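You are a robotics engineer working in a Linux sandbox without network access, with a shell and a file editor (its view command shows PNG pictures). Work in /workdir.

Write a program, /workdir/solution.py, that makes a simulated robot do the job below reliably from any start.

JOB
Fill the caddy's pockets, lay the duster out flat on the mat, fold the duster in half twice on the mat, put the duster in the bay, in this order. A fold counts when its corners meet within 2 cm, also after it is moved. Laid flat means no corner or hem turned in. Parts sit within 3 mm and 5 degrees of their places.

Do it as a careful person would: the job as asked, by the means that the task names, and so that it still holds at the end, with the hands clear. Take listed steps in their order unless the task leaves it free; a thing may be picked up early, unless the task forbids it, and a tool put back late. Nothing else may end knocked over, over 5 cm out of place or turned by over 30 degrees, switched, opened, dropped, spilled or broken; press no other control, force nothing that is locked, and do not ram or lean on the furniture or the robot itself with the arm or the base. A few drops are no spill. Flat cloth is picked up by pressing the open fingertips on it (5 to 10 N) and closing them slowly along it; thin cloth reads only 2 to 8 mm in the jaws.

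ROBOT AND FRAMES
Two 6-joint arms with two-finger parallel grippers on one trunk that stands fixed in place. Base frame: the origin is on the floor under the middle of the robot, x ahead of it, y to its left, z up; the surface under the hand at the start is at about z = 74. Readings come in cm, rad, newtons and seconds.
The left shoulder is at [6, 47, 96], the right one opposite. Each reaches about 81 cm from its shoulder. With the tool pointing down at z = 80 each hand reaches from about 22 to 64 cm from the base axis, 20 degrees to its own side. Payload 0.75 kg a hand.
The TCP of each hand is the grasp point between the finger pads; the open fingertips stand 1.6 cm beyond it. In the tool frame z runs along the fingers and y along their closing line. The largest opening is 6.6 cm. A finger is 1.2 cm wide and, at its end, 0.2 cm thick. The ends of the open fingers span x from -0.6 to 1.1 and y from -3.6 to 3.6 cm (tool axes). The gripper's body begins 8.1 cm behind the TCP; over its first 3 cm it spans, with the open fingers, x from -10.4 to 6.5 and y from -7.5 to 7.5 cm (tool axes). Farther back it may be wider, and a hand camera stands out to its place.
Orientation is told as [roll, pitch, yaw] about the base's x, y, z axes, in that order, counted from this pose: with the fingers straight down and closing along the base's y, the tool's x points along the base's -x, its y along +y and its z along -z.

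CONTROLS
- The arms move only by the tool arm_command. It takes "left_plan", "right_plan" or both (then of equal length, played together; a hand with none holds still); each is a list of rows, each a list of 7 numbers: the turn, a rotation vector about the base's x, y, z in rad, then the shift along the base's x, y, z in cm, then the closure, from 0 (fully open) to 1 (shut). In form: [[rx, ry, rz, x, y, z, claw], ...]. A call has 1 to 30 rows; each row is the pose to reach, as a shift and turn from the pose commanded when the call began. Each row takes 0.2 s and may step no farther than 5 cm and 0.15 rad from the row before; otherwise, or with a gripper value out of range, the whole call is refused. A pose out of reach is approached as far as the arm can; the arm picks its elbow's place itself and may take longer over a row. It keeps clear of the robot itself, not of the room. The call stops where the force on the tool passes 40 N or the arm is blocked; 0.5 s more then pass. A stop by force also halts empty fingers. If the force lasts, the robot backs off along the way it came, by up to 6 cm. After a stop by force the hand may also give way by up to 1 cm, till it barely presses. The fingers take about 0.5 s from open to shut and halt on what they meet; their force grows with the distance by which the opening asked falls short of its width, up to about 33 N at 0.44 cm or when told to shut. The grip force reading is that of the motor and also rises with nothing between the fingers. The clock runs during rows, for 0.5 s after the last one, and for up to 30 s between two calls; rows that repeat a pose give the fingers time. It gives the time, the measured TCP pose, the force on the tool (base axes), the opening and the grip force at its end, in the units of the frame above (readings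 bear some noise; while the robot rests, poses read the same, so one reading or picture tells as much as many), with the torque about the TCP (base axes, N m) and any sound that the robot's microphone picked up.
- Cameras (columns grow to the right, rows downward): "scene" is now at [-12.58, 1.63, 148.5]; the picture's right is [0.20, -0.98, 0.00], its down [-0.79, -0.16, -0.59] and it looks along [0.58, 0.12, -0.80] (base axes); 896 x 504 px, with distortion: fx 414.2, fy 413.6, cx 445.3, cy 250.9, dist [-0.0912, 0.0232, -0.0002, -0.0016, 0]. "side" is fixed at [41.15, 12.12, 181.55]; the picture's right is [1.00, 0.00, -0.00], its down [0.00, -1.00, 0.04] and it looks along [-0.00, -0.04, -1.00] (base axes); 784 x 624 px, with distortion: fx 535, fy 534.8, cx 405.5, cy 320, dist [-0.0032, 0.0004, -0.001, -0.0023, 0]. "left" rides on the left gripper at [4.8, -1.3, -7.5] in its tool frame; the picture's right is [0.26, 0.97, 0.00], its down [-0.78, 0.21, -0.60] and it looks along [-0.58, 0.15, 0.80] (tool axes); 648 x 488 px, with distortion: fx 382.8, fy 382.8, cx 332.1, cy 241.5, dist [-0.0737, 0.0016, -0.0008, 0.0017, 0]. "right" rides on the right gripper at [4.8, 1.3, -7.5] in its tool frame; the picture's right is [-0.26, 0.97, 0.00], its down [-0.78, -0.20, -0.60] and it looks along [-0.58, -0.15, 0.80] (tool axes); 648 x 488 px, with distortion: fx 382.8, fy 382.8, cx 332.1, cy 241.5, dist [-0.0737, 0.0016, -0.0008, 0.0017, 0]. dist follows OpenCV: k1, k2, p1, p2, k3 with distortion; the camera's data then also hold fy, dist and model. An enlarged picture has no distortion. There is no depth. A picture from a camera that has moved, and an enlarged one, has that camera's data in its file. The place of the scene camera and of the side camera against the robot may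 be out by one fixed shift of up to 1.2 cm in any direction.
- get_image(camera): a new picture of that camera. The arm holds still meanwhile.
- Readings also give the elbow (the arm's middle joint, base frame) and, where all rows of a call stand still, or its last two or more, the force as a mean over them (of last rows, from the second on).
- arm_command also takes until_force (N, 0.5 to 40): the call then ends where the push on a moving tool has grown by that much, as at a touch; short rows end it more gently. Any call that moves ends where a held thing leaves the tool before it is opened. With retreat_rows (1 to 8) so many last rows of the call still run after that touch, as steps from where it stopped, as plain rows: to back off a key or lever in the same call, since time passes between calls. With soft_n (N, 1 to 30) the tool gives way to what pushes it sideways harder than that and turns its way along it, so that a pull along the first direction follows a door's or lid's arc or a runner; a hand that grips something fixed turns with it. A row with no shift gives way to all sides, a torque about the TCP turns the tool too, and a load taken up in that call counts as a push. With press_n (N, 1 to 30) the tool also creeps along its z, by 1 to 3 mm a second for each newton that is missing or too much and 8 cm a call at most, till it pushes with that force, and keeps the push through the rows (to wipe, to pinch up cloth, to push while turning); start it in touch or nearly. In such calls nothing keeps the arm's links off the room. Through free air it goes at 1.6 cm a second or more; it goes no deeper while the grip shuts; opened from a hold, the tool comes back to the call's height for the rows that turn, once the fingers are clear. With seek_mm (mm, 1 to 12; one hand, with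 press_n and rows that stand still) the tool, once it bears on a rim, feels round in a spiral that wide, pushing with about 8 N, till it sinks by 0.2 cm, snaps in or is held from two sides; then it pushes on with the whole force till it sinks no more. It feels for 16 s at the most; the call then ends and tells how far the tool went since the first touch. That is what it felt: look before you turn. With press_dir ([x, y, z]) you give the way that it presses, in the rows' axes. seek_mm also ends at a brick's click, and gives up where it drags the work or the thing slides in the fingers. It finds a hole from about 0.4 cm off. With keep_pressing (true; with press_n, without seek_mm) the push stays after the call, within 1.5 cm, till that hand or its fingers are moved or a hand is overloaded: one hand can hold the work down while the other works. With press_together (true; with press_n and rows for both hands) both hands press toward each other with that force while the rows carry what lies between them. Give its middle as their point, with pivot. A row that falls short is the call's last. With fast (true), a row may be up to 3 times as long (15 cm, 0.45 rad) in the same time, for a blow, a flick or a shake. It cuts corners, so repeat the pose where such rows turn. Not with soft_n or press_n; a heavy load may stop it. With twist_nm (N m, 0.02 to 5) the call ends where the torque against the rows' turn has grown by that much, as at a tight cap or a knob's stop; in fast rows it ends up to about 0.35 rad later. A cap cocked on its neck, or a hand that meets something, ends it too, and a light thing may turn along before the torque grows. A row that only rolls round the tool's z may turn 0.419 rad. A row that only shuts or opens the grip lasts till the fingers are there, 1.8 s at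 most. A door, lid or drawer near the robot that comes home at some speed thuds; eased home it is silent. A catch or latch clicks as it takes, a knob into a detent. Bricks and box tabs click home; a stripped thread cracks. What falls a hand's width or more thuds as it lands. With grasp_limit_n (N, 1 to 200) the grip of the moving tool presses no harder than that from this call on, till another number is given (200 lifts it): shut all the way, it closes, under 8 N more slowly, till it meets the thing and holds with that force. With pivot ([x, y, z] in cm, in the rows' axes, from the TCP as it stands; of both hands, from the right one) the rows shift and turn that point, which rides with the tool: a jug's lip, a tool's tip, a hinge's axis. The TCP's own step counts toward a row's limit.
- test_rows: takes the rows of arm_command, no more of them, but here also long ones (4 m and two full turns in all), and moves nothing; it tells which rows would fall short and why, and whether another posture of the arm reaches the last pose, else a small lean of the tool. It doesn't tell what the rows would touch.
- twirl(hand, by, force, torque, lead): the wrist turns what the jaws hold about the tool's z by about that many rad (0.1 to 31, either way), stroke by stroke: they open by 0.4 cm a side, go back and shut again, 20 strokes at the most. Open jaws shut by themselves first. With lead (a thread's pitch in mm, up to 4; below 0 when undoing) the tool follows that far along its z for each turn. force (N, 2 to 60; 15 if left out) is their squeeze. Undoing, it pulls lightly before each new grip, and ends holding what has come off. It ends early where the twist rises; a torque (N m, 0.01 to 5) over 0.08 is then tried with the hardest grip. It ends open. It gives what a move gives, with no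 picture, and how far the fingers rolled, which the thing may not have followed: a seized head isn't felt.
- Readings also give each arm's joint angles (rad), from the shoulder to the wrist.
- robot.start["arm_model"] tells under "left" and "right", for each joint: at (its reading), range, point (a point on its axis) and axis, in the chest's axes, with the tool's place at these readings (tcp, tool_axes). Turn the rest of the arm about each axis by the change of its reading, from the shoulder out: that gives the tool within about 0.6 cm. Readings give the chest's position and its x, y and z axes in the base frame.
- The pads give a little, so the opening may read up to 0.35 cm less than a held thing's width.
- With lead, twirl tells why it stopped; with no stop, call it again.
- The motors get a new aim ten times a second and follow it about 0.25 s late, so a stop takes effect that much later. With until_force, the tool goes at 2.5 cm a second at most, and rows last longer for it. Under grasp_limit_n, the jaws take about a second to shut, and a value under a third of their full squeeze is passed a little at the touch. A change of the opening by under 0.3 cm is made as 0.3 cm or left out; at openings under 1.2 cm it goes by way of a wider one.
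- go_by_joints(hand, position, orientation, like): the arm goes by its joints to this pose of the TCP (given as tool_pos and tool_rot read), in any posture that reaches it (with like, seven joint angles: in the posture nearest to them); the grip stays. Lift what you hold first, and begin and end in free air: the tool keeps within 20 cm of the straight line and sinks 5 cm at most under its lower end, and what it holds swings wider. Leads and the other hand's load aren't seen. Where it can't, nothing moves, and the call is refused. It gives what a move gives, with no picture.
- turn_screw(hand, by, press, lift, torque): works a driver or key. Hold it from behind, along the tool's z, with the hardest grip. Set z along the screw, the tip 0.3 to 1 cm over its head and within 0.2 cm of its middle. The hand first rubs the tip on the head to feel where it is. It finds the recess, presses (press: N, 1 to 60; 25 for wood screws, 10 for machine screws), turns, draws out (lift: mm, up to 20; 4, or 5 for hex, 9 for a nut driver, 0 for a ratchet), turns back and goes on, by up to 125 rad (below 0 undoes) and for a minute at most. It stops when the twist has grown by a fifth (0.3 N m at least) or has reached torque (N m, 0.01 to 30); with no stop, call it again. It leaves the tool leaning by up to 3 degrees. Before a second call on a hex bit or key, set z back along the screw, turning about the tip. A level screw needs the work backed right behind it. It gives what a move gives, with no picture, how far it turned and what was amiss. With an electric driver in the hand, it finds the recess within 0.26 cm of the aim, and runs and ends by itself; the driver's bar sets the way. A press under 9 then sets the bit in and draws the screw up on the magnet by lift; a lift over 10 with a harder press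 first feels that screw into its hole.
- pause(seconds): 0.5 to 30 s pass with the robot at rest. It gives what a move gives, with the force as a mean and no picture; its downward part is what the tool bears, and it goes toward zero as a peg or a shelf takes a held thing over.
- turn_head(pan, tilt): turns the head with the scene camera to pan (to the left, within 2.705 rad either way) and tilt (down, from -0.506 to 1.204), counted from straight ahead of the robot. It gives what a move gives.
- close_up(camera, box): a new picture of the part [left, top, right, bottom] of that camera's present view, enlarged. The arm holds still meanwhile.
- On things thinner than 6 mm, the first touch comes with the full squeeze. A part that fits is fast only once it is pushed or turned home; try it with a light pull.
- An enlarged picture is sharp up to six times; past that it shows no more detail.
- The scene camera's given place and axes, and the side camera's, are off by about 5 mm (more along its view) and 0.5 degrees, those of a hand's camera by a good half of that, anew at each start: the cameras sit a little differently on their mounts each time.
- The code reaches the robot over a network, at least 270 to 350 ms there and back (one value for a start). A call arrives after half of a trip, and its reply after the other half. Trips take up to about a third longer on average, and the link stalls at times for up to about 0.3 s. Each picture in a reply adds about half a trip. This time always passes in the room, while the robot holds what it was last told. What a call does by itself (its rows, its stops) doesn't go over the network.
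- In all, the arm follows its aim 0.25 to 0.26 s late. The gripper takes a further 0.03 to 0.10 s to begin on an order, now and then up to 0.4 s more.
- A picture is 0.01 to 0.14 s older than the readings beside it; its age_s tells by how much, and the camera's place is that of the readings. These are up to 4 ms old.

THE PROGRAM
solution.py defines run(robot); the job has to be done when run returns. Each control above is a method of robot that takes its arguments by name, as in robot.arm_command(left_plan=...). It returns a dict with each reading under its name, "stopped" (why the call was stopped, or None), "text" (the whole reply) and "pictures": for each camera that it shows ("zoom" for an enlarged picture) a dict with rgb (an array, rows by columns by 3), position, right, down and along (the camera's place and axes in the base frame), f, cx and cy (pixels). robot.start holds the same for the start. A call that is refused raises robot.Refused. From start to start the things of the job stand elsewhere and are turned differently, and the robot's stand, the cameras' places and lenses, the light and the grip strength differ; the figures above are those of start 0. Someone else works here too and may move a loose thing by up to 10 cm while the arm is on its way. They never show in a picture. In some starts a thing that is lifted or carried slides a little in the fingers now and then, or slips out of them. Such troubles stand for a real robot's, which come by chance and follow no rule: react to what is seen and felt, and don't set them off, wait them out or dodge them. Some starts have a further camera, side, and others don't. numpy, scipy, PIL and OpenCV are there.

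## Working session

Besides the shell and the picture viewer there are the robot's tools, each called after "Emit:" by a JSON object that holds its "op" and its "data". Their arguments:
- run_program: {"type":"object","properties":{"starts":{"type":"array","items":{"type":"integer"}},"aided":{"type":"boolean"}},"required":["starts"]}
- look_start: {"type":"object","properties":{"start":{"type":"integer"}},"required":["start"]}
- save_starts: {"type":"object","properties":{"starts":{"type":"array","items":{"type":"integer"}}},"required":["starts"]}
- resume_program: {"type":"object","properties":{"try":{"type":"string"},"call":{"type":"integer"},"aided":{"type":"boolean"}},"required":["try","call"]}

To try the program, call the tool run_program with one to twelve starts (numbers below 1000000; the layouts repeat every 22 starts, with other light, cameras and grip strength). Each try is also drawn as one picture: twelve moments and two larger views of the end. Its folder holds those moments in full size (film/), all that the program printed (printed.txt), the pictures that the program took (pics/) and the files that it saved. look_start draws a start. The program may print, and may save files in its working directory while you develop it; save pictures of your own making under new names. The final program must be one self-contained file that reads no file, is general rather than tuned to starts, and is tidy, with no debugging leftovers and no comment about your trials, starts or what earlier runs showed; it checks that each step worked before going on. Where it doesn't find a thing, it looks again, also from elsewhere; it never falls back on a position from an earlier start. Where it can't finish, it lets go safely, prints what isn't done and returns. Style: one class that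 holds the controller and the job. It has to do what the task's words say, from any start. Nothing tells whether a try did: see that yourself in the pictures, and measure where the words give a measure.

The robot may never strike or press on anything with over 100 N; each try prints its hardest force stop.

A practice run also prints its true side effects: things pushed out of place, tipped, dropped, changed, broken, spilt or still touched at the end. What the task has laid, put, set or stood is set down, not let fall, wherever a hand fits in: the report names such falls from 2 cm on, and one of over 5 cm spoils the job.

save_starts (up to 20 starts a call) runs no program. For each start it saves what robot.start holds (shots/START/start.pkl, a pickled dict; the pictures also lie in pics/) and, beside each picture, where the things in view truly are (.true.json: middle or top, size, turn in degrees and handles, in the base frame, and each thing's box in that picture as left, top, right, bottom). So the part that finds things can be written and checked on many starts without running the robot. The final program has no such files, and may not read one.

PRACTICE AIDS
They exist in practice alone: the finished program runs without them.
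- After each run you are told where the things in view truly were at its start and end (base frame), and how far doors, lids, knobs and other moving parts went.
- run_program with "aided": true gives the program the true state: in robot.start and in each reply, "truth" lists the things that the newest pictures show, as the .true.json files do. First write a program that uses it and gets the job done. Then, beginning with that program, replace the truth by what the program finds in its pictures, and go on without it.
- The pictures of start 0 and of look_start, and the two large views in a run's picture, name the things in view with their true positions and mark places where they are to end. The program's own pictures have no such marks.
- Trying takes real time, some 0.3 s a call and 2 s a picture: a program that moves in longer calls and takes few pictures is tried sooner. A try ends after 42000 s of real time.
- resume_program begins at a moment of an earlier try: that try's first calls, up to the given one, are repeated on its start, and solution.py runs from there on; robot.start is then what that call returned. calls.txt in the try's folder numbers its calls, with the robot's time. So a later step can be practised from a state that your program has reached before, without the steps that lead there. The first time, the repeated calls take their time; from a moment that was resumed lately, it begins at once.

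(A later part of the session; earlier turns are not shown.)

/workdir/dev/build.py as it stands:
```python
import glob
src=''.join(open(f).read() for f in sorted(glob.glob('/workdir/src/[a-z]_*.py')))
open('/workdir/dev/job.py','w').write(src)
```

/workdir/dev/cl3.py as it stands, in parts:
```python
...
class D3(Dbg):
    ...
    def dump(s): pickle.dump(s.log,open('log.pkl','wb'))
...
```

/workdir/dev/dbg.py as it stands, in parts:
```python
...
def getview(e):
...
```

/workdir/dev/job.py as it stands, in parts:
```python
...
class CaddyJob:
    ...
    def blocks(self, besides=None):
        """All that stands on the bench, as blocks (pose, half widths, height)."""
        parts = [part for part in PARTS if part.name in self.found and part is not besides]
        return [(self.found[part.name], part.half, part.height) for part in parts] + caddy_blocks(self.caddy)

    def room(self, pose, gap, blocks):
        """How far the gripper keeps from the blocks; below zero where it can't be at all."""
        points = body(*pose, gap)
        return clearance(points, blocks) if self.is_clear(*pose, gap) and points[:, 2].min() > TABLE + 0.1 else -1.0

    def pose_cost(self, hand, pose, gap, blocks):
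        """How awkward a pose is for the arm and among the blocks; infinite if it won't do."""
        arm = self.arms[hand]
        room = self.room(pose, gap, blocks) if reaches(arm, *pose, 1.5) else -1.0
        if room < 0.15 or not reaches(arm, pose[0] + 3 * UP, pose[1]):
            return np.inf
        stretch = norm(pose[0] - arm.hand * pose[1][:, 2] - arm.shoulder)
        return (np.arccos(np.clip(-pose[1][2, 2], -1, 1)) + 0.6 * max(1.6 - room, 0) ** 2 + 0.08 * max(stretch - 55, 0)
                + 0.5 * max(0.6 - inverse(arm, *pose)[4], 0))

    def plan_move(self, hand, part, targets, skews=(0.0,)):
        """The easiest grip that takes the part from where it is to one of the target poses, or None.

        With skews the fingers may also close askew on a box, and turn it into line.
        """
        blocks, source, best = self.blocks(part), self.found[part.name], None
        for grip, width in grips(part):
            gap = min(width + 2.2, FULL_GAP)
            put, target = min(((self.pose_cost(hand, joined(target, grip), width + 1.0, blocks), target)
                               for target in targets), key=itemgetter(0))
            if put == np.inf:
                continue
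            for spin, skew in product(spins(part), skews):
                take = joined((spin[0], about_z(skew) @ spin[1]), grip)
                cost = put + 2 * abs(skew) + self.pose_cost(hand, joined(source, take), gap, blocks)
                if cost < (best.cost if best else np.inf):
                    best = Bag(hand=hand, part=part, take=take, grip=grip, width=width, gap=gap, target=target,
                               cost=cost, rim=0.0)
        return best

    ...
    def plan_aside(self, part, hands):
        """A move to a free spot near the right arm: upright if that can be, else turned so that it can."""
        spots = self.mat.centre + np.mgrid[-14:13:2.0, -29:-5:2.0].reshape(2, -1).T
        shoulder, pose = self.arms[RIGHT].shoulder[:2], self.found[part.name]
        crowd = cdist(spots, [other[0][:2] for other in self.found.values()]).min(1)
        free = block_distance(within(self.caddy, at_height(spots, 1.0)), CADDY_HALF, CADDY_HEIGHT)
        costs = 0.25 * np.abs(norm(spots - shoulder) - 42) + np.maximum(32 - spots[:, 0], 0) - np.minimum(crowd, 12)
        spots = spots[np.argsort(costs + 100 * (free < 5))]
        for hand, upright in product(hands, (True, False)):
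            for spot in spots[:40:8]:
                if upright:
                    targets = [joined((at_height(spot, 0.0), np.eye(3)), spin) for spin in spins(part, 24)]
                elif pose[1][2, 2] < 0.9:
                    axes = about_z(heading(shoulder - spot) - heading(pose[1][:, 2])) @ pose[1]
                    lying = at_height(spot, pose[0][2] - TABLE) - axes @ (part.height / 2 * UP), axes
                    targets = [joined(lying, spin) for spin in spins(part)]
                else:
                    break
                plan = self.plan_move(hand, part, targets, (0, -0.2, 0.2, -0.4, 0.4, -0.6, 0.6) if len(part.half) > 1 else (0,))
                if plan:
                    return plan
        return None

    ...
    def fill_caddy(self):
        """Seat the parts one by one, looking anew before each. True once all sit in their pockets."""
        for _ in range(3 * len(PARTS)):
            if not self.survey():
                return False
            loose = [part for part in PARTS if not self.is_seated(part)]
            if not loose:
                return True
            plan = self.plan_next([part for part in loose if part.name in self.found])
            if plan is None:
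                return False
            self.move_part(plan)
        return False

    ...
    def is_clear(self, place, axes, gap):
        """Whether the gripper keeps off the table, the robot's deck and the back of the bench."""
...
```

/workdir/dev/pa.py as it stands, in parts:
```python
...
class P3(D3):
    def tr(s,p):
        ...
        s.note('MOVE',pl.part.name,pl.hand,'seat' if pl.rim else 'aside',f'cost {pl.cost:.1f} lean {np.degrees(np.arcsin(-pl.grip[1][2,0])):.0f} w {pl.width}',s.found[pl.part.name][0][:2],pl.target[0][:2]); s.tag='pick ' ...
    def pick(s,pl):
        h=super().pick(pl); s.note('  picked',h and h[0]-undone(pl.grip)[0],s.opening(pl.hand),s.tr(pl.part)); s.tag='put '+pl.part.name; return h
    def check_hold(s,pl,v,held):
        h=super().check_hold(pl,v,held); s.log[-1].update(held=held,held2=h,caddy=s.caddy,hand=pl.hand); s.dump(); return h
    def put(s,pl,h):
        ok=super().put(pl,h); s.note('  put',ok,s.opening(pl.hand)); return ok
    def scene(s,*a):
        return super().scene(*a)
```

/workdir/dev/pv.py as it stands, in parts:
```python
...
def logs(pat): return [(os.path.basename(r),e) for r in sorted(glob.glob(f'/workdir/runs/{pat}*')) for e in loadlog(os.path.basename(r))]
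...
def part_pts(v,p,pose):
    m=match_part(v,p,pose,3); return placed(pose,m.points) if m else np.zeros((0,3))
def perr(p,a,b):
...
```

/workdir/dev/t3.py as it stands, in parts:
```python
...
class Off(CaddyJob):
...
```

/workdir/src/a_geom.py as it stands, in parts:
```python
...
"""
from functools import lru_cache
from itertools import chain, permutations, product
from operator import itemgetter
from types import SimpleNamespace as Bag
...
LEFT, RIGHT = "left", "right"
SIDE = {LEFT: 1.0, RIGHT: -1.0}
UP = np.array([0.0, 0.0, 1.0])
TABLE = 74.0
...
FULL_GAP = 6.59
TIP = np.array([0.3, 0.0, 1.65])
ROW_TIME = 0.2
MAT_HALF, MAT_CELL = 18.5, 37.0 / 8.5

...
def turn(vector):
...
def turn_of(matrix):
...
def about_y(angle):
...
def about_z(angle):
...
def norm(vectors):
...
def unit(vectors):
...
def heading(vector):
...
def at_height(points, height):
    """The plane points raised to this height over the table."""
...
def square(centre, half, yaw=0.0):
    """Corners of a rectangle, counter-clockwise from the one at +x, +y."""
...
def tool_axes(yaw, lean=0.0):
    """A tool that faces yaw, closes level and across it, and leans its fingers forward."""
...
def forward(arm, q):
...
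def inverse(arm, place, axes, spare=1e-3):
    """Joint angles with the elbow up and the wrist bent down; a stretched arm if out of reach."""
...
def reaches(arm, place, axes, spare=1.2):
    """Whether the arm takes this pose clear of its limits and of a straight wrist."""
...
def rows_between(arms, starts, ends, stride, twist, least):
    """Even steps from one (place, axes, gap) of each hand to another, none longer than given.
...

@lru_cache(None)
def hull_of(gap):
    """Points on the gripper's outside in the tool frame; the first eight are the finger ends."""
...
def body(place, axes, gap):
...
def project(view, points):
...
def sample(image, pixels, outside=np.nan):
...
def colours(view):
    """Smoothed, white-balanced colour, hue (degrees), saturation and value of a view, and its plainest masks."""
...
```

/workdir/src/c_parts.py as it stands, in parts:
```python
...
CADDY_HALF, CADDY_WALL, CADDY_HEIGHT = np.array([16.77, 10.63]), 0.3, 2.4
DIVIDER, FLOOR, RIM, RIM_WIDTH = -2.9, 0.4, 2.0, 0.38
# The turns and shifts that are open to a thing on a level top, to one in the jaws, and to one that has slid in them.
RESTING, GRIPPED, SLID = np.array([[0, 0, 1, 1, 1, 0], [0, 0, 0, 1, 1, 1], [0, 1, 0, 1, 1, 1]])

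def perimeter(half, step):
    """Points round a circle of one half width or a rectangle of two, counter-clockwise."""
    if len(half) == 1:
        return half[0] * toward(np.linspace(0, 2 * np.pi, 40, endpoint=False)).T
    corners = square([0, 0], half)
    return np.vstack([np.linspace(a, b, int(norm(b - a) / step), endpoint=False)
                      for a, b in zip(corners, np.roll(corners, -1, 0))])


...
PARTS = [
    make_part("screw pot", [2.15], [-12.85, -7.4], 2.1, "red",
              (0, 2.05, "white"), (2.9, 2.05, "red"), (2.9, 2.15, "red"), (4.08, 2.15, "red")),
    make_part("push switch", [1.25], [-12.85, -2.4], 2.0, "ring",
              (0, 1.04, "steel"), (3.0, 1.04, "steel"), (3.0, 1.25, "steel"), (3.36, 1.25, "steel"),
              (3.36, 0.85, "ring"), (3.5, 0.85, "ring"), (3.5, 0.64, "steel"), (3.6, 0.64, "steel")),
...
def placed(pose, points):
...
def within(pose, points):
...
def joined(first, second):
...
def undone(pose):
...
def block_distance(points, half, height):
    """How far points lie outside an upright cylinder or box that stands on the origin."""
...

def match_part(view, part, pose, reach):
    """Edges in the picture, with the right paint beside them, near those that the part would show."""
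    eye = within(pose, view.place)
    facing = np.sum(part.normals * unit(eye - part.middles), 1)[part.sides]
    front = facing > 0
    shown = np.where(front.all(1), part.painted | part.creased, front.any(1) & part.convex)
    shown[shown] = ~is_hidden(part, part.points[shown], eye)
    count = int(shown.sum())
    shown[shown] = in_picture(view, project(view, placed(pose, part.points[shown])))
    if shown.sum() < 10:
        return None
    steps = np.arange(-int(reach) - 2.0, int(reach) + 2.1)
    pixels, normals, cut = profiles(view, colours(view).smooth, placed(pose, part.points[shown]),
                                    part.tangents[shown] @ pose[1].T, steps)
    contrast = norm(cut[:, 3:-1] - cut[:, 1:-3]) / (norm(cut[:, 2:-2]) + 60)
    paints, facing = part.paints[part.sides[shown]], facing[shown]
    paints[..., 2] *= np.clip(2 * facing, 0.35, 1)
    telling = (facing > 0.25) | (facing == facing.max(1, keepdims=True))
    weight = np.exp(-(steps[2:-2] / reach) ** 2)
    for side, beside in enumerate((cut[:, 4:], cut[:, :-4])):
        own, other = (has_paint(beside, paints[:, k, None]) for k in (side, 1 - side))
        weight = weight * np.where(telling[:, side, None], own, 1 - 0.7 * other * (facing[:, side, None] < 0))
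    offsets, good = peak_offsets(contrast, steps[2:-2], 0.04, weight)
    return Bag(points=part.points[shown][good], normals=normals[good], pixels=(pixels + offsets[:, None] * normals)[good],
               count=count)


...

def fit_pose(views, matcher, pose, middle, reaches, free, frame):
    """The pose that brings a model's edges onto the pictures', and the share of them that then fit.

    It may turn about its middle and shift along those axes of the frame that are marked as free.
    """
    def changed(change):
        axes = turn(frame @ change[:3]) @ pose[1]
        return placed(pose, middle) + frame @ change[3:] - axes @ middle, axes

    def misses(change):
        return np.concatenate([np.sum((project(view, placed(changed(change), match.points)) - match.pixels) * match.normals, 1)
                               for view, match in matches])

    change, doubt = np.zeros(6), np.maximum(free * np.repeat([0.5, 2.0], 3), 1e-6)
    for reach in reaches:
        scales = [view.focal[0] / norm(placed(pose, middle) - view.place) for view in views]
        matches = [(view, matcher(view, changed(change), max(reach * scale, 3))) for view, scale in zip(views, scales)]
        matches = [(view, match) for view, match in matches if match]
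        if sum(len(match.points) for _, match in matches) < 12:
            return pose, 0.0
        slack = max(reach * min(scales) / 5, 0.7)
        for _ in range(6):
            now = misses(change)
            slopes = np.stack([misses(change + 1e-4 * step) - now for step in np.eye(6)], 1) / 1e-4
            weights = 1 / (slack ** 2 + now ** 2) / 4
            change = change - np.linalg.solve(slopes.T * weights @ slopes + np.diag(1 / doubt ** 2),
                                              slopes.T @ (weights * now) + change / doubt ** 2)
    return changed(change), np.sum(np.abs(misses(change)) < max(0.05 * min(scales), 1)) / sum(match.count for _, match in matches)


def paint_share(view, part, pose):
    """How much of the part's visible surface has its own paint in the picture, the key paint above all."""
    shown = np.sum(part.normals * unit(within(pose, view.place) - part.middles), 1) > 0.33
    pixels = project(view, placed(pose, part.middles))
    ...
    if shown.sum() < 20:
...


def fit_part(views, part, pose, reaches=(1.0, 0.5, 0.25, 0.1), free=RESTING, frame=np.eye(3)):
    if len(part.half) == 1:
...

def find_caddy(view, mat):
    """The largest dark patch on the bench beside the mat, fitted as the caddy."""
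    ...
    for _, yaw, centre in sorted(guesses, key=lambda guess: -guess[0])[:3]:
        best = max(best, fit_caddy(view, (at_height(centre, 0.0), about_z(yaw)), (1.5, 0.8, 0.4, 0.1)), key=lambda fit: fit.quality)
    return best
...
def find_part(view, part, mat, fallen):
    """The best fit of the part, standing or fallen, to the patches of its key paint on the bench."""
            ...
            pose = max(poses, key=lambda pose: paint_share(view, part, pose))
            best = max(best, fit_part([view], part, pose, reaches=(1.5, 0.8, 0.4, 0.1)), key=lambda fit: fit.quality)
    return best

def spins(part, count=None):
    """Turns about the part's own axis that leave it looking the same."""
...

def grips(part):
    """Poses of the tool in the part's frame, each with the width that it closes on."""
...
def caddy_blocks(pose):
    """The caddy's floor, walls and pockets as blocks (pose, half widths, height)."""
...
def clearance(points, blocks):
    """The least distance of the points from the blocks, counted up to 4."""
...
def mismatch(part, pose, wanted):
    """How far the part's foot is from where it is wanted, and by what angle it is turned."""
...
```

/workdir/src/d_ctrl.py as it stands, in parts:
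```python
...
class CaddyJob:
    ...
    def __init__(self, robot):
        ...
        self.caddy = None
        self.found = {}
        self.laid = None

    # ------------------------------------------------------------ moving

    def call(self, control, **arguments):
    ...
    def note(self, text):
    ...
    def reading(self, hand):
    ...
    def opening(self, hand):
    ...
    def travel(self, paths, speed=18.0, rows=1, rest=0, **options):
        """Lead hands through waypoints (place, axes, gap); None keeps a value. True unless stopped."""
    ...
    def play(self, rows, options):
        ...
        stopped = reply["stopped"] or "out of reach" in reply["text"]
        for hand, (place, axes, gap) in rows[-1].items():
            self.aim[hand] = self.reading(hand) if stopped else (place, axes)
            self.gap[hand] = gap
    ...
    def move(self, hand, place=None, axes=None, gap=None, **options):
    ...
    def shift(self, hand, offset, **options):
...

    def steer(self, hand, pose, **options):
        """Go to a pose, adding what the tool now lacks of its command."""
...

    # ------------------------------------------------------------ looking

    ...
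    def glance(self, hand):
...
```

```bash
cd /workdir; python3 - <<'E'
def sub(f,a,b):
    s=open(f).read(); assert a in s,(f,a); open(f,'w').write(s.replace(a,b,1))
A,C,D='src/a_geom.py','src/c_parts.py','src/d_ctrl.py'
sub(A,'from functools import lru_cache','from collections import Counter\nfrom functools import lru_cache')
sub(A,'from operator import itemgetter','from operator import attrgetter, itemgetter')
sub(A,'ROW_TIME = 0.2\n','HAND_CAMERA = np.array([4.8, 0.0, -7.5])\nROW_TIME = 0.2\n')
sub(A,'''@lru_cache(None)
def hull_of''','''def run_up(arm, place, axes):
    """Waypoints down to a pose that leave each joint running one fixed way, so that its friction repeats."""
    q = inverse(arm, place, axes)
    rise = inverse(arm, place + 1.5 * UP, axes) - q
    return [forward(arm, q + np.where(rise > -1e-3, 1, -1) * np.maximum(np.abs(rise), 0.022)), (), (place, axes)]


@lru_cache(None)
def hull_of''')
s=open(C).read()
a=s.index('# The turns and shifts'); b=s.index('\n\n\ndef perimeter')
s=s[:a]+'''# The turns and shifts that a fit may make.
RESTING, LEVEL, GRIPPED, SLID, LOOSE = np.array([[0, 0, 1, 1, 1, 0], [0, 0, 1, 1, 1, 1], [0, 0, 0, 1, 1, 1],
                                                 [0, 1, 0, 1, 1, 1], [1, 1, 1, 1, 1, 1]])
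QUALITY = attrgetter("quality")'''+s[b:]
a=s.index('def fit_pose'); b=s.index('def paint_share')
s=s[:a]+'''def fit_pose(view, matcher, pose, middle, reach, free, frame):
    """The pose that brings a model's edges onto the picture's, and the share of them that then fit.

    It may turn about its middle and shift along those axes of the frame that are marked as free.
    """
    def changed(change):
        axes = turn(frame @ change[:3]) @ pose[1]
        return placed(pose, middle) + frame @ change[3:] - axes @ middle, axes

    def misses(change):
        return np.sum((project(view, placed(changed(change), match.points)) - match.pixels) * match.normals, 1)

    change, doubt = np.zeros(6), np.maximum(free * np.repeat([0.5, 2.0], 3), 1e-6)
    scale = view.focal[0] / norm(placed(pose, middle) - view.place)
    for pixels in scale * np.geomspace(reach, 0.1, 3 + (reach > 0.7)):
        match = matcher(changed(change), max(pixels, 3))
        if match is None or len(match.points) < 12:
            return Bag(pose=pose, quality=0.0)
        for _ in range(6):
            now = misses(change)
            slopes = np.stack([misses(change + 1e-4 * step) - now for step in np.eye(6)], 1) / 1e-4
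            weights = 1 / (max(pixels / 5, 0.7) ** 2 + now ** 2) / 4
            change = change - np.linalg.solve(slopes.T * weights @ slopes + np.diag(1 / doubt ** 2),
                                              slopes.T @ (weights * now) + change / doubt ** 2)
    return Bag(pose=changed(change), quality=np.sum(np.abs(misses(change)) < max(0.05 * scale, 1)) / match.count)


'''+s[b:]
a=s.index('def fit_part'); b=s.index('def find_caddy')
s=s[:a]+'''def fit_part(view, part, pose, reach, free=RESTING, frame=np.eye(3)):
    if len(part.half) == 1:
        frame = pose[1] if free is LOOSE else frame
        free = free * np.r_[np.abs(pose[1][:, 2] @ frame) < 0.9, 1, 1, 1]
    fit = fit_pose(view, partial(match_part, view, part), pose, part.height / 2 * UP, reach, free, frame)
    return Bag(pose=fit.pose, quality=fit.quality * paint_share(view, part, fit.pose) ** 0.5)


def fit_caddy(view, pose, reach, free=RESTING):
    return fit_pose(view, partial(match_caddy, view), pose, np.array([-9.0, 0, 0]), reach, free, np.eye(3))


def preferring(plain, other):
    """The plainer of two fits, unless the other is clearly better."""
    return other if other.quality > plain.quality + 0.1 else plain


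def shows_blank_top(view, part, pose):
    """Whether a box turns a blank end to the camera where its printed top should be."""
    spots = np.mgrid[-0.8:0.8:25j, -0.8:0.8:25j].reshape(2, -1).T * part.half
    light = sample(colours(view).smooth.sum(2), project(view, placed(pose, at_height(spots, part.height - TABLE))))
    facing = unit(within(pose, view.place) - part.height * UP)[2] > 0.3
    return bool(facing and np.ptp(np.percentile(light, [2, 98])) < 0.25 * np.median(light))


'''+s[b:]
s=s.replace('''about_z(yaw)), (1.5, 0.8, 0.4, 0.1)), key=lambda fit: fit.quality)''','''about_z(yaw)), 1.5), key=QUALITY)''')
s=s.replace('''            best = max(best, fit_part([view], part, pose, reaches=(1.5, 0.8, 0.4, 0.1)), key=lambda fit: fit.quality)''','''            fit = fit_part(view, part, pose, 1.5)
            if placed(fit.pose, part.height / 2 * UP)[0] < mat.centre[0] + 23:
                best = max(best, fit, key=QUALITY)''')
open(C,'w').write(s)
sub(A,'import lru_cache','import lru_cache, partial')
sub(D,'''        for hand, (place, axes, gap) in rows[-1].items():
            self.aim''','''        if stopped:
            self.call("pause", seconds=0.5)
        for hand, (place, axes, gap) in rows[-1].items():
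            self.aim''')
sub(D,'''        self.found = {}
''','''        self.found = {}
        self.doubted = set()
        self.handled = Counter()
''')
s=open(D).read(); a=s.index('    def steer'); b=s.index('    # ------------------------------------------------------------ looking')
s=s[:a]+'''    def making_up(self, hand, pose):
        """The command for a pose, with what the tool now lacks of its command added."""
        now, goal = self.pose(hand), self.goal(hand)
        return goal[0] + pose[0] - now[0], pose[1] @ now[1].T @ goal[1]

    def steer(self, hand, pose, **options):
        return self.move(hand, *self.making_up(hand, pose), rest=1, **options)

    def park(self, *hands):
        """Take hands up and out of the scene camera's view of the table."""
        paths = {}
        for hand in hands:
            place, axes = self.goal(hand)
            home = self.arms[hand].shoulder + [24.0, 6.0 * SIDE[hand], 6.0]
            above = np.r_[place[:2], max(place[2], TABLE + 15)]
            paths[hand] = [(above, axes), (), (home, tool_axes(0.0), FULL_GAP)]
        self.travel(paths, speed=22, rest=1)
        for hand in hands:
            if norm(self.reading(hand)[0] - self.aim[hand][0]) > 1.2:
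                self.call("pause", seconds=0.5)
                self.aim[hand] = self.reading(hand)

'''+s[b:]
open(D,'w').write(s)
E
cat > src/e_caddy.py <<'E'

    # ------------------------------------------------------------ finding the parts

    def pocket_pose(self, part):
        return placed(self.caddy, [*part.pocket, FLOOR]), self.caddy[1]

    def is_seated(self, part):
        if part.name not in self.found:
            return False
        away, angle = mismatch(part, self.found[part.name], self.pocket_pose(part))
        return away < 0.45 and angle < 0.09

    def locate_caddy(self):
        """Find the caddy with the scene camera. The picture that shows it, or None."""
        for half in ([25, 26], [32, 50]):
            view = self.scene(np.vstack([at_height(square(self.mat.centre + [-1, -36], half), z) for z in (0, 9)]))
            fit = fit_caddy(view, self.caddy, 0.6) if self.caddy else None
            if fit is None or fit.quality < 0.4:
                fit = find_caddy(view, self.mat)
            if fit.quality > 0.3:
                self.caddy = fit.pose
                return view
        return None

    def recognise(self, view, hints):
        """Look in a picture for the missing parts: in their pockets, at their hints, standing, or fallen."""
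        for part in (part for part in PARTS if part.name not in self.found):
            poses = [self.pocket_pose(part), hints.get(part.name, self.pocket_pose(part))]
            expected = best = max((fit_part(view, part, pose, 0.8) for pose in poses), key=QUALITY)
            for fallen in (False, True):
                if best.quality < 0.5:
                    best = preferring(best, find_part(view, part, self.mat, fallen))
            if best.quality < 0.5:
                best = preferring(best, fit_part(view, part, best.pose, 1.0, LOOSE))
            if best.quality > (0.3 if best is expected else 0.42):
                self.found[part.name] = best.pose
            elif best.quality > 0.25:
                hints.setdefault(part.name, best.pose)

    def viewpoint(self, hand, spot):
        """A pose from which the hand's camera has a free view of a spot on the bench, or None."""
        arm = self.arms[hand]
        for lean in sorted(np.arange(-0.6, 0.8, 0.1), key=abs):
            axes = tool_axes(heading(spot[:2] - arm.shoulder[:2]), lean)
            place = at_height(spot, 2.0) - axes @ (HAND_CAMERA + [-9, 0, 29])
            if place[2] > TABLE + 14 and reaches(arm, place, axes) and self.is_clear(place, axes, FULL_GAP):
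                return place, axes
        return None

    def survey(self):
        """Find the caddy and the parts, with the hand's camera where the scene camera leaves a doubt."""
        view = self.locate_caddy()
        if view is None:
            return False
        hints, self.found = self.found, {}
        self.recognise(view, hints)
        hints.update({name: self.found.pop(name) for name in self.doubted if name in self.found})
        self.doubted.clear()
        spots = [pose[0] for name, pose in hints.items() if name not in self.found]
        spots += [self.mat.centre + [x, y] for y in (-26, -54, 2) for x in (-18, -6, 6, 17)]
        for pose in filter(None, (self.viewpoint(RIGHT, spot) for spot in spots)):
            if len(self.found) < len(PARTS):
                self.move(RIGHT, *pose, FULL_GAP, speed=22, rest=3)
                self.recognise(self.glance(RIGHT), hints)
        return True

    # ------------------------------------------------------------ planning

    def blocks(self, besides=None):
        """All that stands on the bench, as blocks (pose, half widths, height)."""
        parts = [part for part in PARTS if part.name in self.found and part is not besides]
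        return [(self.found[part.name], part.half, part.height) for part in parts] + caddy_blocks(self.caddy)

    def room(self, pose, gap, blocks):
        """How far the gripper keeps from the blocks; below zero where it can't be at all."""
        points = body(*pose, gap)
        return clearance(points, blocks) if self.is_clear(*pose, gap) and points[:, 2].min() > TABLE + 0.1 else -1.0

    def pose_cost(self, hand, pose, gap, blocks):
        """How awkward a pose is for the arm and among the blocks; infinite if it won't do."""
        arm = self.arms[hand]
        room = self.room(pose, gap, blocks) if reaches(arm, *pose, 1.5) else -1.0
        if room < 0.15 or not reaches(arm, pose[0] + 3 * UP, pose[1]):
            return np.inf
        stretch = norm(pose[0] - arm.hand * pose[1][:, 2] - arm.shoulder)
        return (np.arccos(np.clip(-pose[1][2, 2], -1, 1)) + 0.6 * max(1.6 - room, 0) ** 2
                + 0.08 * max(stretch - 55, 0) + 0.5 * max(0.6 - inverse(arm, *pose)[4], 0))

    def can_approach(self, hand, pose, gap):
        start = pose[0] + drawn_back(pose), pose[1]
        return reaches(self.arms[hand], *start, 0.5) and self.is_clear(*start, gap)

    def plan_move(self, hand, part, targets, rim=0.0, skews=(0.0,)):
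        """The easiest grip that takes the part from where it is to one of the target poses, or None.

        With skews the fingers may also close askew on a box, and turn it into line.
        """
        blocks, source, best = self.blocks(part), self.found[part.name], None
        for grip, width in grips(part):
            gap = min(width + 2.2, FULL_GAP)
            put, target = min(((self.pose_cost(hand, joined(target, grip), width + 1.0, blocks), target)
                               for target in targets), key=itemgetter(0))
            for spin, skew in product(spins(part), skews if put < np.inf else ()):
                take = joined((spin[0], about_z(skew) @ spin[1]), grip)
                cost = put + 2 * abs(skew) + self.pose_cost(hand, joined(source, take), gap, blocks)
                if cost < (best.cost if best else np.inf) and self.can_approach(hand, joined(source, take), gap):
                    best = Bag(hand=hand, part=part, take=take, grip=grip, width=width, gap=gap, target=target,
                               rim=rim, cost=cost, held=None)
        return best

    def plan_seating(self, part):
        return self.plan_move(RIGHT, part, [joined(self.pocket_pose(part), spin) for spin in spins(part)], RIM - FLOOR)

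    def plan_aside(self, hand, part):
        """A move to a free spot near the right arm: upright if that can be, else turned so that it can."""
        if self.handled[part.name] > 2:
            return None
        spots = self.mat.centre + np.mgrid[-14:13:2.0, -29:-5:2.0].reshape(2, -1).T
        shoulder, pose = self.arms[RIGHT].shoulder[:2], self.found[part.name]
        crowd = cdist(spots, [other[0][:2] for other in self.found.values()]).min(1)
        free = block_distance(within(self.caddy, at_height(spots, 1.0)), CADDY_HALF, CADDY_HEIGHT)
        costs = 0.25 * np.abs(norm(spots - shoulder) - 42) + np.maximum(32 - spots[:, 0], 0) - np.minimum(crowd, 12)
        spots = spots[np.argsort(costs + 100 * ((free < 5) | (crowd < 6)))][:40:8]
        options = [(at_height(spot, 0.0), np.eye(3)) for spot in spots]
        if pose[1][2, 2] < 0.5:
            turned = [about_z(heading(shoulder - spot) - heading(pose[1][:, 2])) @ pose[1] for spot in spots]
            options += [(at_height(spot, pose[0][2] - TABLE) - part.height / 2 * axes[:, 2], axes)
                        for spot, axes in zip(spots, turned)]
        skews = np.linspace(-0.6, 0.6, 7) if len(part.half) > 1 else (0.0,)
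        plans = (self.plan_move(hand, part, [joined(option, spin) for spin in spins(part, option[1][2, 2] > 0.5)],
                                skews=skews) for option in options)
        return next(filter(None, plans), None)

    def plan_next(self, loose):
        """Seat a part, front row first; or else set it, or a part in its way, where it can be gripped."""
        row = [part for part in loose if part.pocket[0] == loose[0].pocket[0]]
        places = [pose[0] for part in row for pose in (self.found[part.name], self.pocket_pose(part))]
        nearness = {part.name: norm(places - self.found[part.name][0]).min() for part in loose[len(row):]}
        others = sorted((part for part in loose if nearness.get(part.name, 99) < 14), key=lambda p: nearness[p.name])
        plans = chain(map(self.plan_seating, row), (self.plan_aside(RIGHT, part) for part in row + others),
                      (self.plan_aside(LEFT, part) for part in row), map(self.plan_seating, loose[len(row):]))
        return next(filter(None, plans), None)

    # ------------------------------------------------------------ moving the parts

    def ferry(self, hand, path, gap, blocks, load=np.zeros((0, 3))):
        """Go up, across and down into a path, as low as the hand and its load stay clear."""
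        start, points = self.goal(hand), np.vstack([hull_of(gap), load])
        for level in np.arange(max(start[0][2], path[0][0][2]), TABLE + 60, 1.0):
            ends = [(np.r_[place[:2], level], axes, gap) for place, axes in (start, path[0])]
            rows = [row[hand] for row in rows_between(self.arms, *({hand: end} for end in ends), 2.0, 0.2, 2)]
            if level > TABLE + 22 or all(self.is_clear(*row) and placed(row, points)[:, 2].min() > TABLE + 2.5
                                         and clearance(placed(row, points), blocks) > 2.5 for row in rows):
                break
        return self.travel({hand: [ends[0][:2], (), ends[1], (), *path]}, speed=16, rest=2)

    def holds_part(self, plan):
        return -0.6 < self.opening(plan.hand) - plan.width < 0.3

    def pick(self, plan):
        """Look at the part from close by, grip it, and note how it sits in the tool. True if it is held."""
        hand, part, source = plan.hand, plan.part, self.found[plan.part.name]
        pose = joined(source, plan.take)
        back = drawn_back(pose)
        if not self.ferry(hand, [(pose[0] + back, pose[1])], plan.gap, self.blocks()):
            return False
        for share, reach in ((0.45, 1.6), (0.0, 0.8)):
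            view = self.glance(hand)
            fit = fit_part(view, part, source, reach)
            if fit.quality < 0.4:
                fit = preferring(fit, fit_part(view, part, source, reach, LOOSE))
            self.note(f"  see {fit.quality:.2f} {fit.pose[0] - source[0]}")
            if fit.quality < 0.25 or norm(fit.pose[0] - source[0]) > reach:
                return False
            source = self.found[part.name] = fit.pose
            if len(part.half) > 1 and source[1][2, 2] < 0.5 and shows_blank_top(view, part, source):
                self.found[part.name] = joined(source, (part.height * UP, about_y(np.pi)))
                return False
            pose = joined(source, plan.take)
            if self.room(pose, plan.gap, self.blocks(part)) < -0.4:
                return False
            if not self.steer(hand, (pose[0] + share * back, pose[1]), speed=10):
                return False
        for _ in range(2):
            if norm(self.pose(hand)[0] - pose[0]) > 0.2:
                self.steer(hand, pose)
        place, axes = joined(undone(self.pose(hand)), source)
        planned = undone(plan.grip)[1]
        pitch = np.cross(planned[:, 2], axes[:, 2])[1]
        plan.held = place * [1, 0, 1], about_y(pitch) @ planned
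        self.move(hand, gap=0.0, rest=2)
        return self.holds_part(plan)

    def check_hold(self, plan, view):
        """See how the part sits in the fingers now, as it may have slid. True while it is held."""
        tool = self.pose(plan.hand)
        pose, closing = joined(tool, plan.held), tool[1][:, 1]
        frame = np.stack([np.cross(closing, pose[1][:, 2]), closing, pose[1][:, 2]], 1)
        fit = preferring(*(fit_part(view, plan.part, pose, 0.5, free, frame) for free in (GRIPPED, SLID)))
        if fit.quality < 0.4:
            starts = [(pose[0] - drop * UP, turn(swing * closing) @ pose[1])
                      for drop in (0, 0.8, 1.6) for swing in (-0.2, 0, 0.2)]
            fit = preferring(fit, max((fit_part(view, plan.part, start, 0.8, SLID, frame) for start in starts), key=QUALITY))
        self.note(f"  held {fit.quality:.2f} {(fit.pose[0] - pose[0]) @ frame} {np.degrees(turn_of(fit.pose[1] @ pose[1].T) @ frame)[1]:.1f}")
        if fit.quality > 0.3:
            plan.held = joined(undone(tool), fit.pose)
        return self.holds_part(plan)

    def line_up(self, plan, target):
        """Bring the held part to a pose in free air. How far its foot was off to the side at first."""
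        hand, misses = plan.hand, []
        for _ in range(4):
            now = joined(self.pose(hand), plan.held)
            misses.append(norm((now[0] - target[0])[:2]))
            self.note(f"    miss {now[0] - target[0]} {np.degrees(turn_of(now[1] @ target[1].T))}")
            if misses[-1] < 0.07 and abs(now[0][2] - target[0][2]) < 0.25 and mismatch(plan.part, now, target)[1] < 0.02:
                break
            command = self.making_up(hand, joined(target, undone(plan.held)))
            self.travel({hand: run_up(self.arms[hand], *command)}, speed=8, rest=1)
        return misses[0]

    def lower(self, plan, height, **options):
        """Sink the held part's foot to this height. How far short of it the foot stays."""
        def short():
            return joined(self.pose(plan.hand), plan.held)[0][2] - height

        self.shift(plan.hand, -short() * UP, speed=4, rest=1)
        self.note(f"  lower {short():.2f} F {self.state[plan.hand + '_wrist_force']}")
        return short()

    def put(self, plan, target, rim):
        """Carry the held part over its target, line it up by sight, and set it down. True once it stands."""
        hand, caddy, hover = plan.hand, self.caddy, (rim + 0.6) * UP
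        place, axes = joined(target, undone(plan.held))
        path, load = run_up(self.arms[hand], place + hover + 1.2 * UP, axes), placed(plan.held, plan.part.points[::7])
        if not self.ferry(hand, path, 0.0, self.blocks(plan.part), load):
            return False
        for nudge in 0.16 * np.array([[0, 0, 0], [0, 0, 0], [1, 0, 0], [-1, 0, 0], [0, 1, 0], [0, -1, 0]]):
            for _ in range(3):
                view = self.glance(hand)
                if not self.check_hold(plan, view):
                    return False
                if rim:
                    fit = max((fit_caddy(view, caddy, reach, LEVEL) for reach in (0.4, 1.0)), key=QUALITY)
                    self.note(f"  caddy {fit.quality:.2f} {fit.pose[0] - caddy[0]}")
                    if fit.quality < 0.14 or norm(fit.pose[0] - caddy[0]) > 1.5:
                        return False
                    target, caddy = joined(fit.pose, joined(undone(caddy), target)), fit.pose
                if self.line_up(plan, (target[0] + hover + nudge, target[1])) < 0.15 or not rim:
                    break
            if not rim or self.lower(plan, target[0][2] + rim - 0.7) < 0.4:
                if self.lower(plan, target[0][2] - 0.15) < 0.7:
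                    return self.holds_part(plan)
            self.travel({hand: run_up(self.arms[hand], self.goal(hand)[0] + hover + UP, self.goal(hand)[1])}, speed=8)
        return False

    def move_part(self, plan):
        """Carry out a plan. A part that can't be put in its place goes back to where it was."""
        hand, part = plan.hand, plan.part
        self.handled[part.name] += not plan.rim
        if self.pick(plan):
            source = joined(self.pose(hand), plan.held)
            if self.put(plan, plan.target, plan.rim):
                self.found[part.name] = plan.target
            elif self.holds_part(plan):
                self.put(plan, source, 0.0)
        else:
            self.doubted.add(part.name)
        gaps = (min(plan.width + spare, FULL_GAP) for spare in (2.2, 1.6))
        roomy = (gap for gap in gaps if self.room(self.pose(hand), gap, self.blocks(part)) > 0.2)
        self.move(hand, gap=max(next(roomy, plan.width + 1.0), self.gap[hand]), rest=1)
        self.park(hand)

    def fill_caddy(self):
        """Seat the parts one by one, looking anew before each. True once all sit in their pockets."""
        for _ in range(4 * len(PARTS)):
            if not self.survey():
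                return False
            loose = [part for part in PARTS if part.name in self.found and not self.is_seated(part)]
            plan = self.plan_next(loose) if loose else None
            if plan is None:
                break
            self.move_part(plan)
        self.park(RIGHT)
        return all(map(self.is_seated, PARTS))
E
python3 - <<'E'
C='/workdir/src/c_parts.py'
s=open(C).read()
a=s.index('def spins'); b=s.index('def grips')
s=s[:a]+'''def spins(part, freely=False):
    """Turns about the part's own axis: those that leave it looking the same, or, freely, any."""
    count = 24 if freely or len(part.half) == 1 else 2
    return [(np.zeros(3), about_z(2 * np.pi * k / count)) for k in range(count)]


def drawn_back(pose):
    """The shift along the fingers that takes a tool from a grip to above all parts."""
    return (TABLE + 12.5 - pose[0][2]) / min(pose[1][2, 2], -0.3) * pose[1][:, 2]


'''+s[b:]
open(C,'w').write(s)
s=open('/workdir/dev/pa.py').read()
a=s.index('    def pick(s'); 
s=s[:a]+'''    def pick(s,pl):
        h=super().pick(pl); s.note('  picked',h,pl.held and pl.held[0]-undone(pl.grip)[0],s.opening(pl.hand),s.tr(pl.part)); s.tag='put '+pl.part.name; return h
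    def check_hold(s,pl,v):
        held=pl.held; h=super().check_hold(pl,v); s.log[-1].update(held=held,held2=pl.held,caddy=s.caddy,hand=pl.hand); s.dump(); return h
    def put(s,pl,*a):
        ok=super().put(pl,*a); s.note('  put',ok,s.opening(pl.hand)); return ok
    def recognise(s,v,h):
        old=set(s.found); super().recognise(v,h)
        if s.log[-1]['cam']!='scene': s.note('  handlook',set(s.found)-old)
'''
open('/workdir/dev/pa.py','w').write(s)
E
python3 dev/build.py; cat dev/t3.py
```

```text
from pv import *
import job,json
class Off(CaddyJob):
    def __init__(s,n):
        super().__init__(Bag(start=pickle.load(open(f'/workdir/shots/{n}/start.pkl','rb'))))
        T={t['name']:t for f in glob.glob(f'/workdir/shots/{n}/pics/*.true.json') for t in json.load(open(f))['things']}
        s.mat=Bag(centre=np.array(T['mat']['top'][:2]),yaw=0.); s.caddy=(at_height(s.mat.centre+[-.8,-46.5],0.),np.eye(3))
        s.found={p.name:(at_height(T[TN[p.name]]['centre'],0.),about_z(np.radians(T[TN[p.name]]['yaw'])-np.pi/2)) for p in PARTS if TN[p.name] in T}
if __name__=='__main__':
  for n in range(22):
    j=Off(n); out=[]; t0=time.time(); k=len(j.found)
    for it in range(14):
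        loose=[p for p in PARTS if p.name in j.found and not j.is_seated(p)]
        if not loose: break
        pl=j.plan_next(loose)
        if not pl: out.append('NONE'); break
        a,b=joined(j.found[pl.part.name],pl.take),joined(pl.target,pl.grip); p=pl.part
        out.append(f"{p.name.split()[-1]}{'' if pl.rim else '->'+pl.hand[0]}({np.degrees(np.arcsin(-pl.grip[1][2,0])):.0f},{j.room(a,pl.gap,j.blocks(p)):.1f},{j.room(b,pl.width+1,j.blocks(p)):.1f})"); j.found[p.name]=pl.target
    print(n,k,' '.join(out),'%.0fs'%(time.time()-t0))
```

```bash
cd /workdir; python3 - <<'E'
f='src/e_caddy.py'; s=open(f).read()
a='''        for pose in filter(None, (self.viewpoint(RIGHT, spot) for spot in spots)):
            if len(self.found) < len(PARTS):
                self.move(RIGHT, *pose, FULL_GAP, speed=22, rest=3)
                self.recognise(self.glance(RIGHT), hints)
        return True
'''
b='''        if len(self.found) < len(PARTS):
            for pose in filter(None, (self.viewpoint(RIGHT, spot) for spot in spots)):
                self.move(RIGHT, *pose, FULL_GAP, speed=22, rest=3)
                self.recognise(self.glance(RIGHT), hints)
                if len(self.found) == len(PARTS):
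                    break
            self.park(RIGHT)
        return True
'''
assert a in s; s=s.replace(a,b).replace('''        self.park(RIGHT)
        return all(map''','''        return all(map''')
open(f,'w').write(s)
E
python3 dev/build.py; cd dev; sed -i 's/for n in range(22):/for n in map(int,sys.argv[1:]):/' t3.py; python3 t3.py 0 3 4 | cut -c1-330 & python3 t3.py 7 16 17 | cut -c1-330; wait; python3 - <<'E'
from pv import *
from t3 import Off
j=Off(14)
print([j.viewpoint(RIGHT,j.mat.centre+[x,y]) is not None for y in (-26,-54,2) for x in (-18,-6,6,17)])
j=Off(0)
print([j.viewpoint(RIGHT,j.mat.centre+[x,y]) is not None for y in (-26,-54,2) for x in (-18,-6,6,17)])
for run in('026_start7','026_start0','026_start9'):
  e=[e for r,e in logs(run) if e['tag']=='survey' and e.get('caddy')][-1]; v=getview(e); j.caddy=(np.r_[e['caddy'][0][:2],74],e['caddy'][1]); j.mat=e['mat']
  print([round(float(fit_part(v,p,j.pocket_pose(p),.8).quality),2) for p in PARTS]); j.found={}; t=time.time(); j.recognise(v,{}); print(time.time()-t,[(j.is_seated(p),p.name in j.found) for p in PARTS])
E
```

```text
7 7 pot(0,2.6,0.6) switch(-15,1.3,0.5) relay(0,1.1,0.4) case->r(0,2.1,4.0) case(0,3.2,0.4) torch(0,3.8,2.5) tester(0,4.0,2.5) cleaner(23,4.0,2.0) 3s
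16 7 pot(0,2.3,0.6) switch(0,2.4,0.6) relay(0,3.4,0.4) case->r(-7,0.7,4.0) case(0,4.0,0.4) torch(0,4.0,2.5) tester(0,4.0,2.5) cleaner(0,4.0,2.6) 3s
17 7 pot(0,2.4,0.6) switch(-30,0.6,0.4) case(0,4.0,0.4) relay->r(-22,0.8,1.9) relay(0,4.0,0.4) torch(0,3.1,2.5) cleaner(0,4.0,2.6) tester->r(53,3.9,4.0) tester(0,4.0,2.5) 4s
0 7 pot(0,1.5,0.6) relay(0,2.1,0.4) case(-15,3.1,0.3) tester->r(-15,4.0,4.0) switch->r(45,1.6,1.0) switch(0,4.0,0.6) torch(-38,2.8,2.4) tester(0,4.0,2.5) cleaner(0,4.0,2.6) 5s
3 7 pot(0,1.6,0.6) relay(0,1.7,0.4) case(15,1.1,0.3) torch->r(-7,3.1,4.0) switch(-30,1.9,0.4) torch(0,4.0,2.5) tester(0,3.1,2.5) cleaner(-22,4.0,2.4) 5s
4 7 pot(0,3.1,0.6) switch(-7,2.9,0.5) relay(0,1.2,0.4) case(7,2.3,0.3) torch(0,4.0,2.5) cleaner(-22,4.0,2.4) tester->r(-45,2.1,4.0) tester(0,4.0,2.5) 4s
[True, True, True, True, True, True, True, True, True, True, True, True]
[True, True, True, True, True, True, True, True, True, True, True, False]
[0.46, 0.04, 0.52, 0.49, 0.01, 0.0, 0.0]
1.8274736404418945 [(False, True), (False, True), (True, True), (True, True), (False, True), (False, True), (False, True)]
[0.45, 0.6, 0.55, 0.51, 0.02, 0.61, 0.59]
0.9594688415527344 [(True, True), (True, True), (True, True), (True, True), (False, True), (True, True), (True, True)]
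[0.4, 0.07, 0.53, 0.45, 0.0, 0.0, 0.0]
2.1550493240356445 [(True, True), (False, True), (True, True), (True, True), (False, True), (False, True), (False, True)]
```

```bash
cd /workdir/dev; python3 - <<'E'
from pv import *
from t3 import Off
j=Off(0)
e=[e for r,e in logs('026_start7') if e['tag']=='survey' and e.get('caddy')][-1]; v=getview(e); j.caddy=(np.r_[e['caddy'][0][:2],74],e['caddy'][1]); j.mat=e['mat']
p=PARTS[0]; f=fit_part(v,p,j.pocket_pose(p),.8); print(f.pose[0]-j.pocket_pose(p)[0], e['caddy'][0])
for fl in (False,True): g=find_part(v,p,j.mat,fl); print(g.quality,g.pose[0]-j.pocket_pose(p)[0])
g=fit_part(v,p,f.pose,1.,LOOSE); print(g.quality,g.pose[0]-j.pocket_pose(p)[0],g.pose[1][2,2])
E
```

```text
[-0.01  0.04 -0.  ] [ 49.66 -38.47  73.91]
0.4054382839590935 [ 0.39 -0.3  -0.49]
0.3847602920557265 [ 3.8  -3.62  1.66]
0.5752445456016216 [ 0.21 -0.16  1.06] 0.9760146076472844
```

```bash
cd /workdir; python3 - <<'E'
def sub(f,a,b):
    s=open(f).read(); assert a in s,(f,a); open(f,'w').write(s.replace(a,b,1))
C,E='src/c_parts.py','src/e_caddy.py'
sub(C,'def match_part(view, part, pose, reach):','def match_part(view, part, sunk, pose, reach):')
sub(C,'''front.any(1) & part.convex)
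''','''front.any(1) & part.convex) & (part.points[:, 2] >= sunk)
''')
sub(C,'def fit_part(view, part, pose, reach, free=RESTING, frame=np.eye(3)):\n','def fit_part(view, part, pose, reach, free=RESTING, frame=np.eye(3), sunk=0.0):\n    """The part fitted to a picture from a first guess; sunk tells how much of its foot is hidden."""\n')
sub(C,'partial(match_part, view, part)','partial(match_part, view, part, sunk)')
sub(E,'''            poses = [self.pocket_pose(part), hints.get(part.name, self.pocket_pose(part))]
            expected = best = max((fit_part(view, part, pose, 0.8) for pose in poses), key=QUALITY)
''','''            best = fit_part(view, part, self.pocket_pose(part), 0.5, sunk=RIM)
            if part.name in hints:
                best = preferring(best, fit_part(view, part, hints[part.name], 0.8))
            expected = best
''')
sub(E,'''            if best.quality < 0.5:
                best = preferring(best, fit_part(view, part, best.pose, 1.0, LOOSE))''','''            if best.quality < 0.4:
                best = preferring(best, fit_part(view, part, best.pose, 1.0, LOOSE))''')
sub('dev/pv.py','match_part(v,p,pose,3)','match_part(v,p,0,pose,3)')
E
python3 dev/build.py; cd dev; python3 - <<'E'
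from pv import *
from t3 import Off
j=Off(0)
for run in('026_start7','026_start0','026_start9','026_start10'):
  e=[e for r,e in logs(run) if e['tag']=='survey' and e.get('caddy')][-1]; v=getview(e); j.caddy=(np.r_[e['caddy'][0][:2],74],e['caddy'][1]); j.mat=e['mat']
  print([round(float(fit_part(v,p,j.pocket_pose(p),.5,sunk=RIM).quality),2) for p in PARTS]); j.found={}; j.recognise(v,{}); print([(j.is_seated(p),p.name in j.found) for p in PARTS])
E
cat > /workdir/dev/rep.py <<'E'
import sys,glob,re
for r in sorted(glob.glob(f'/workdir/runs/{sys.argv[1]}*')):
    print('==',r.split('/')[-1]); L=open(r+'/log.txt').read().split('\n'); out=[]
    for l in L:
        h,_,t=l.partition('] '); t=t.strip(); n=h[1:].split('|')[0]
        if t.startswith('MOVE'): w=t.split(); k=w.index('cost'); out.append(f"\n {n} {w[k-3]} {w[k-2][0]} {w[k-1]} L{w[k+3]}:"); 
        elif t.startswith('miss'): out.append('m')
        elif t.startswith('held'): out.append('h'+t.split()[1][1:])
        elif t.startswith('caddy'): out.append('c'+t.split()[1][1:])
        elif t.startswith('see'): out.append('s'+t.split()[1][1:])
        elif t.startswith('lower'): out.append('v'+t.split()[1])
        elif t.startswith('picked'): out.append('P'+t.split()[1][0])
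        elif t.startswith('put'): out.append('='+t.split()[1][0])
        elif t.startswith('SURVEY'): out.append('['+t.split()[1]+']')
        elif t.startswith(('!!','STOPPED','SHORT','DONE','handlook','right','left')): out.append('{'+t[:110]+'}'+(h.split('|')[2] if t.startswith('DONE') else ''))
        elif not l.startswith('[') and l: out.append('\n'+l[:160])
    print(' '.join(out).replace('m m','mm').replace('m m','mm'))
E
```

```text
[0.54, 0.04, 0.83, 0.76, 0.0, 0.0, 0.0]
[(True, True), (False, True), (True, True), (True, True), (False, True), (False, True), (False, True)]
[0.57, 0.66, 0.87, 0.78, 0.02, 0.86, 0.69]
[(True, True), (True, True), (True, True), (True, True), (False, True), (True, True), (True, True)]
[0.52, 0.07, 0.83, 0.71, 0.0, 0.0, 0.0]
[(True, True), (False, True), (True, True), (True, True), (False, True), (False, True), (False, True)]
[0.54, 0.04, 0.84, 0.75, 0.0, 0.0, 0.0]
[(True, True), (False, False), (True, True), (True, True), (False, True), (False, True), (False, True)]
```

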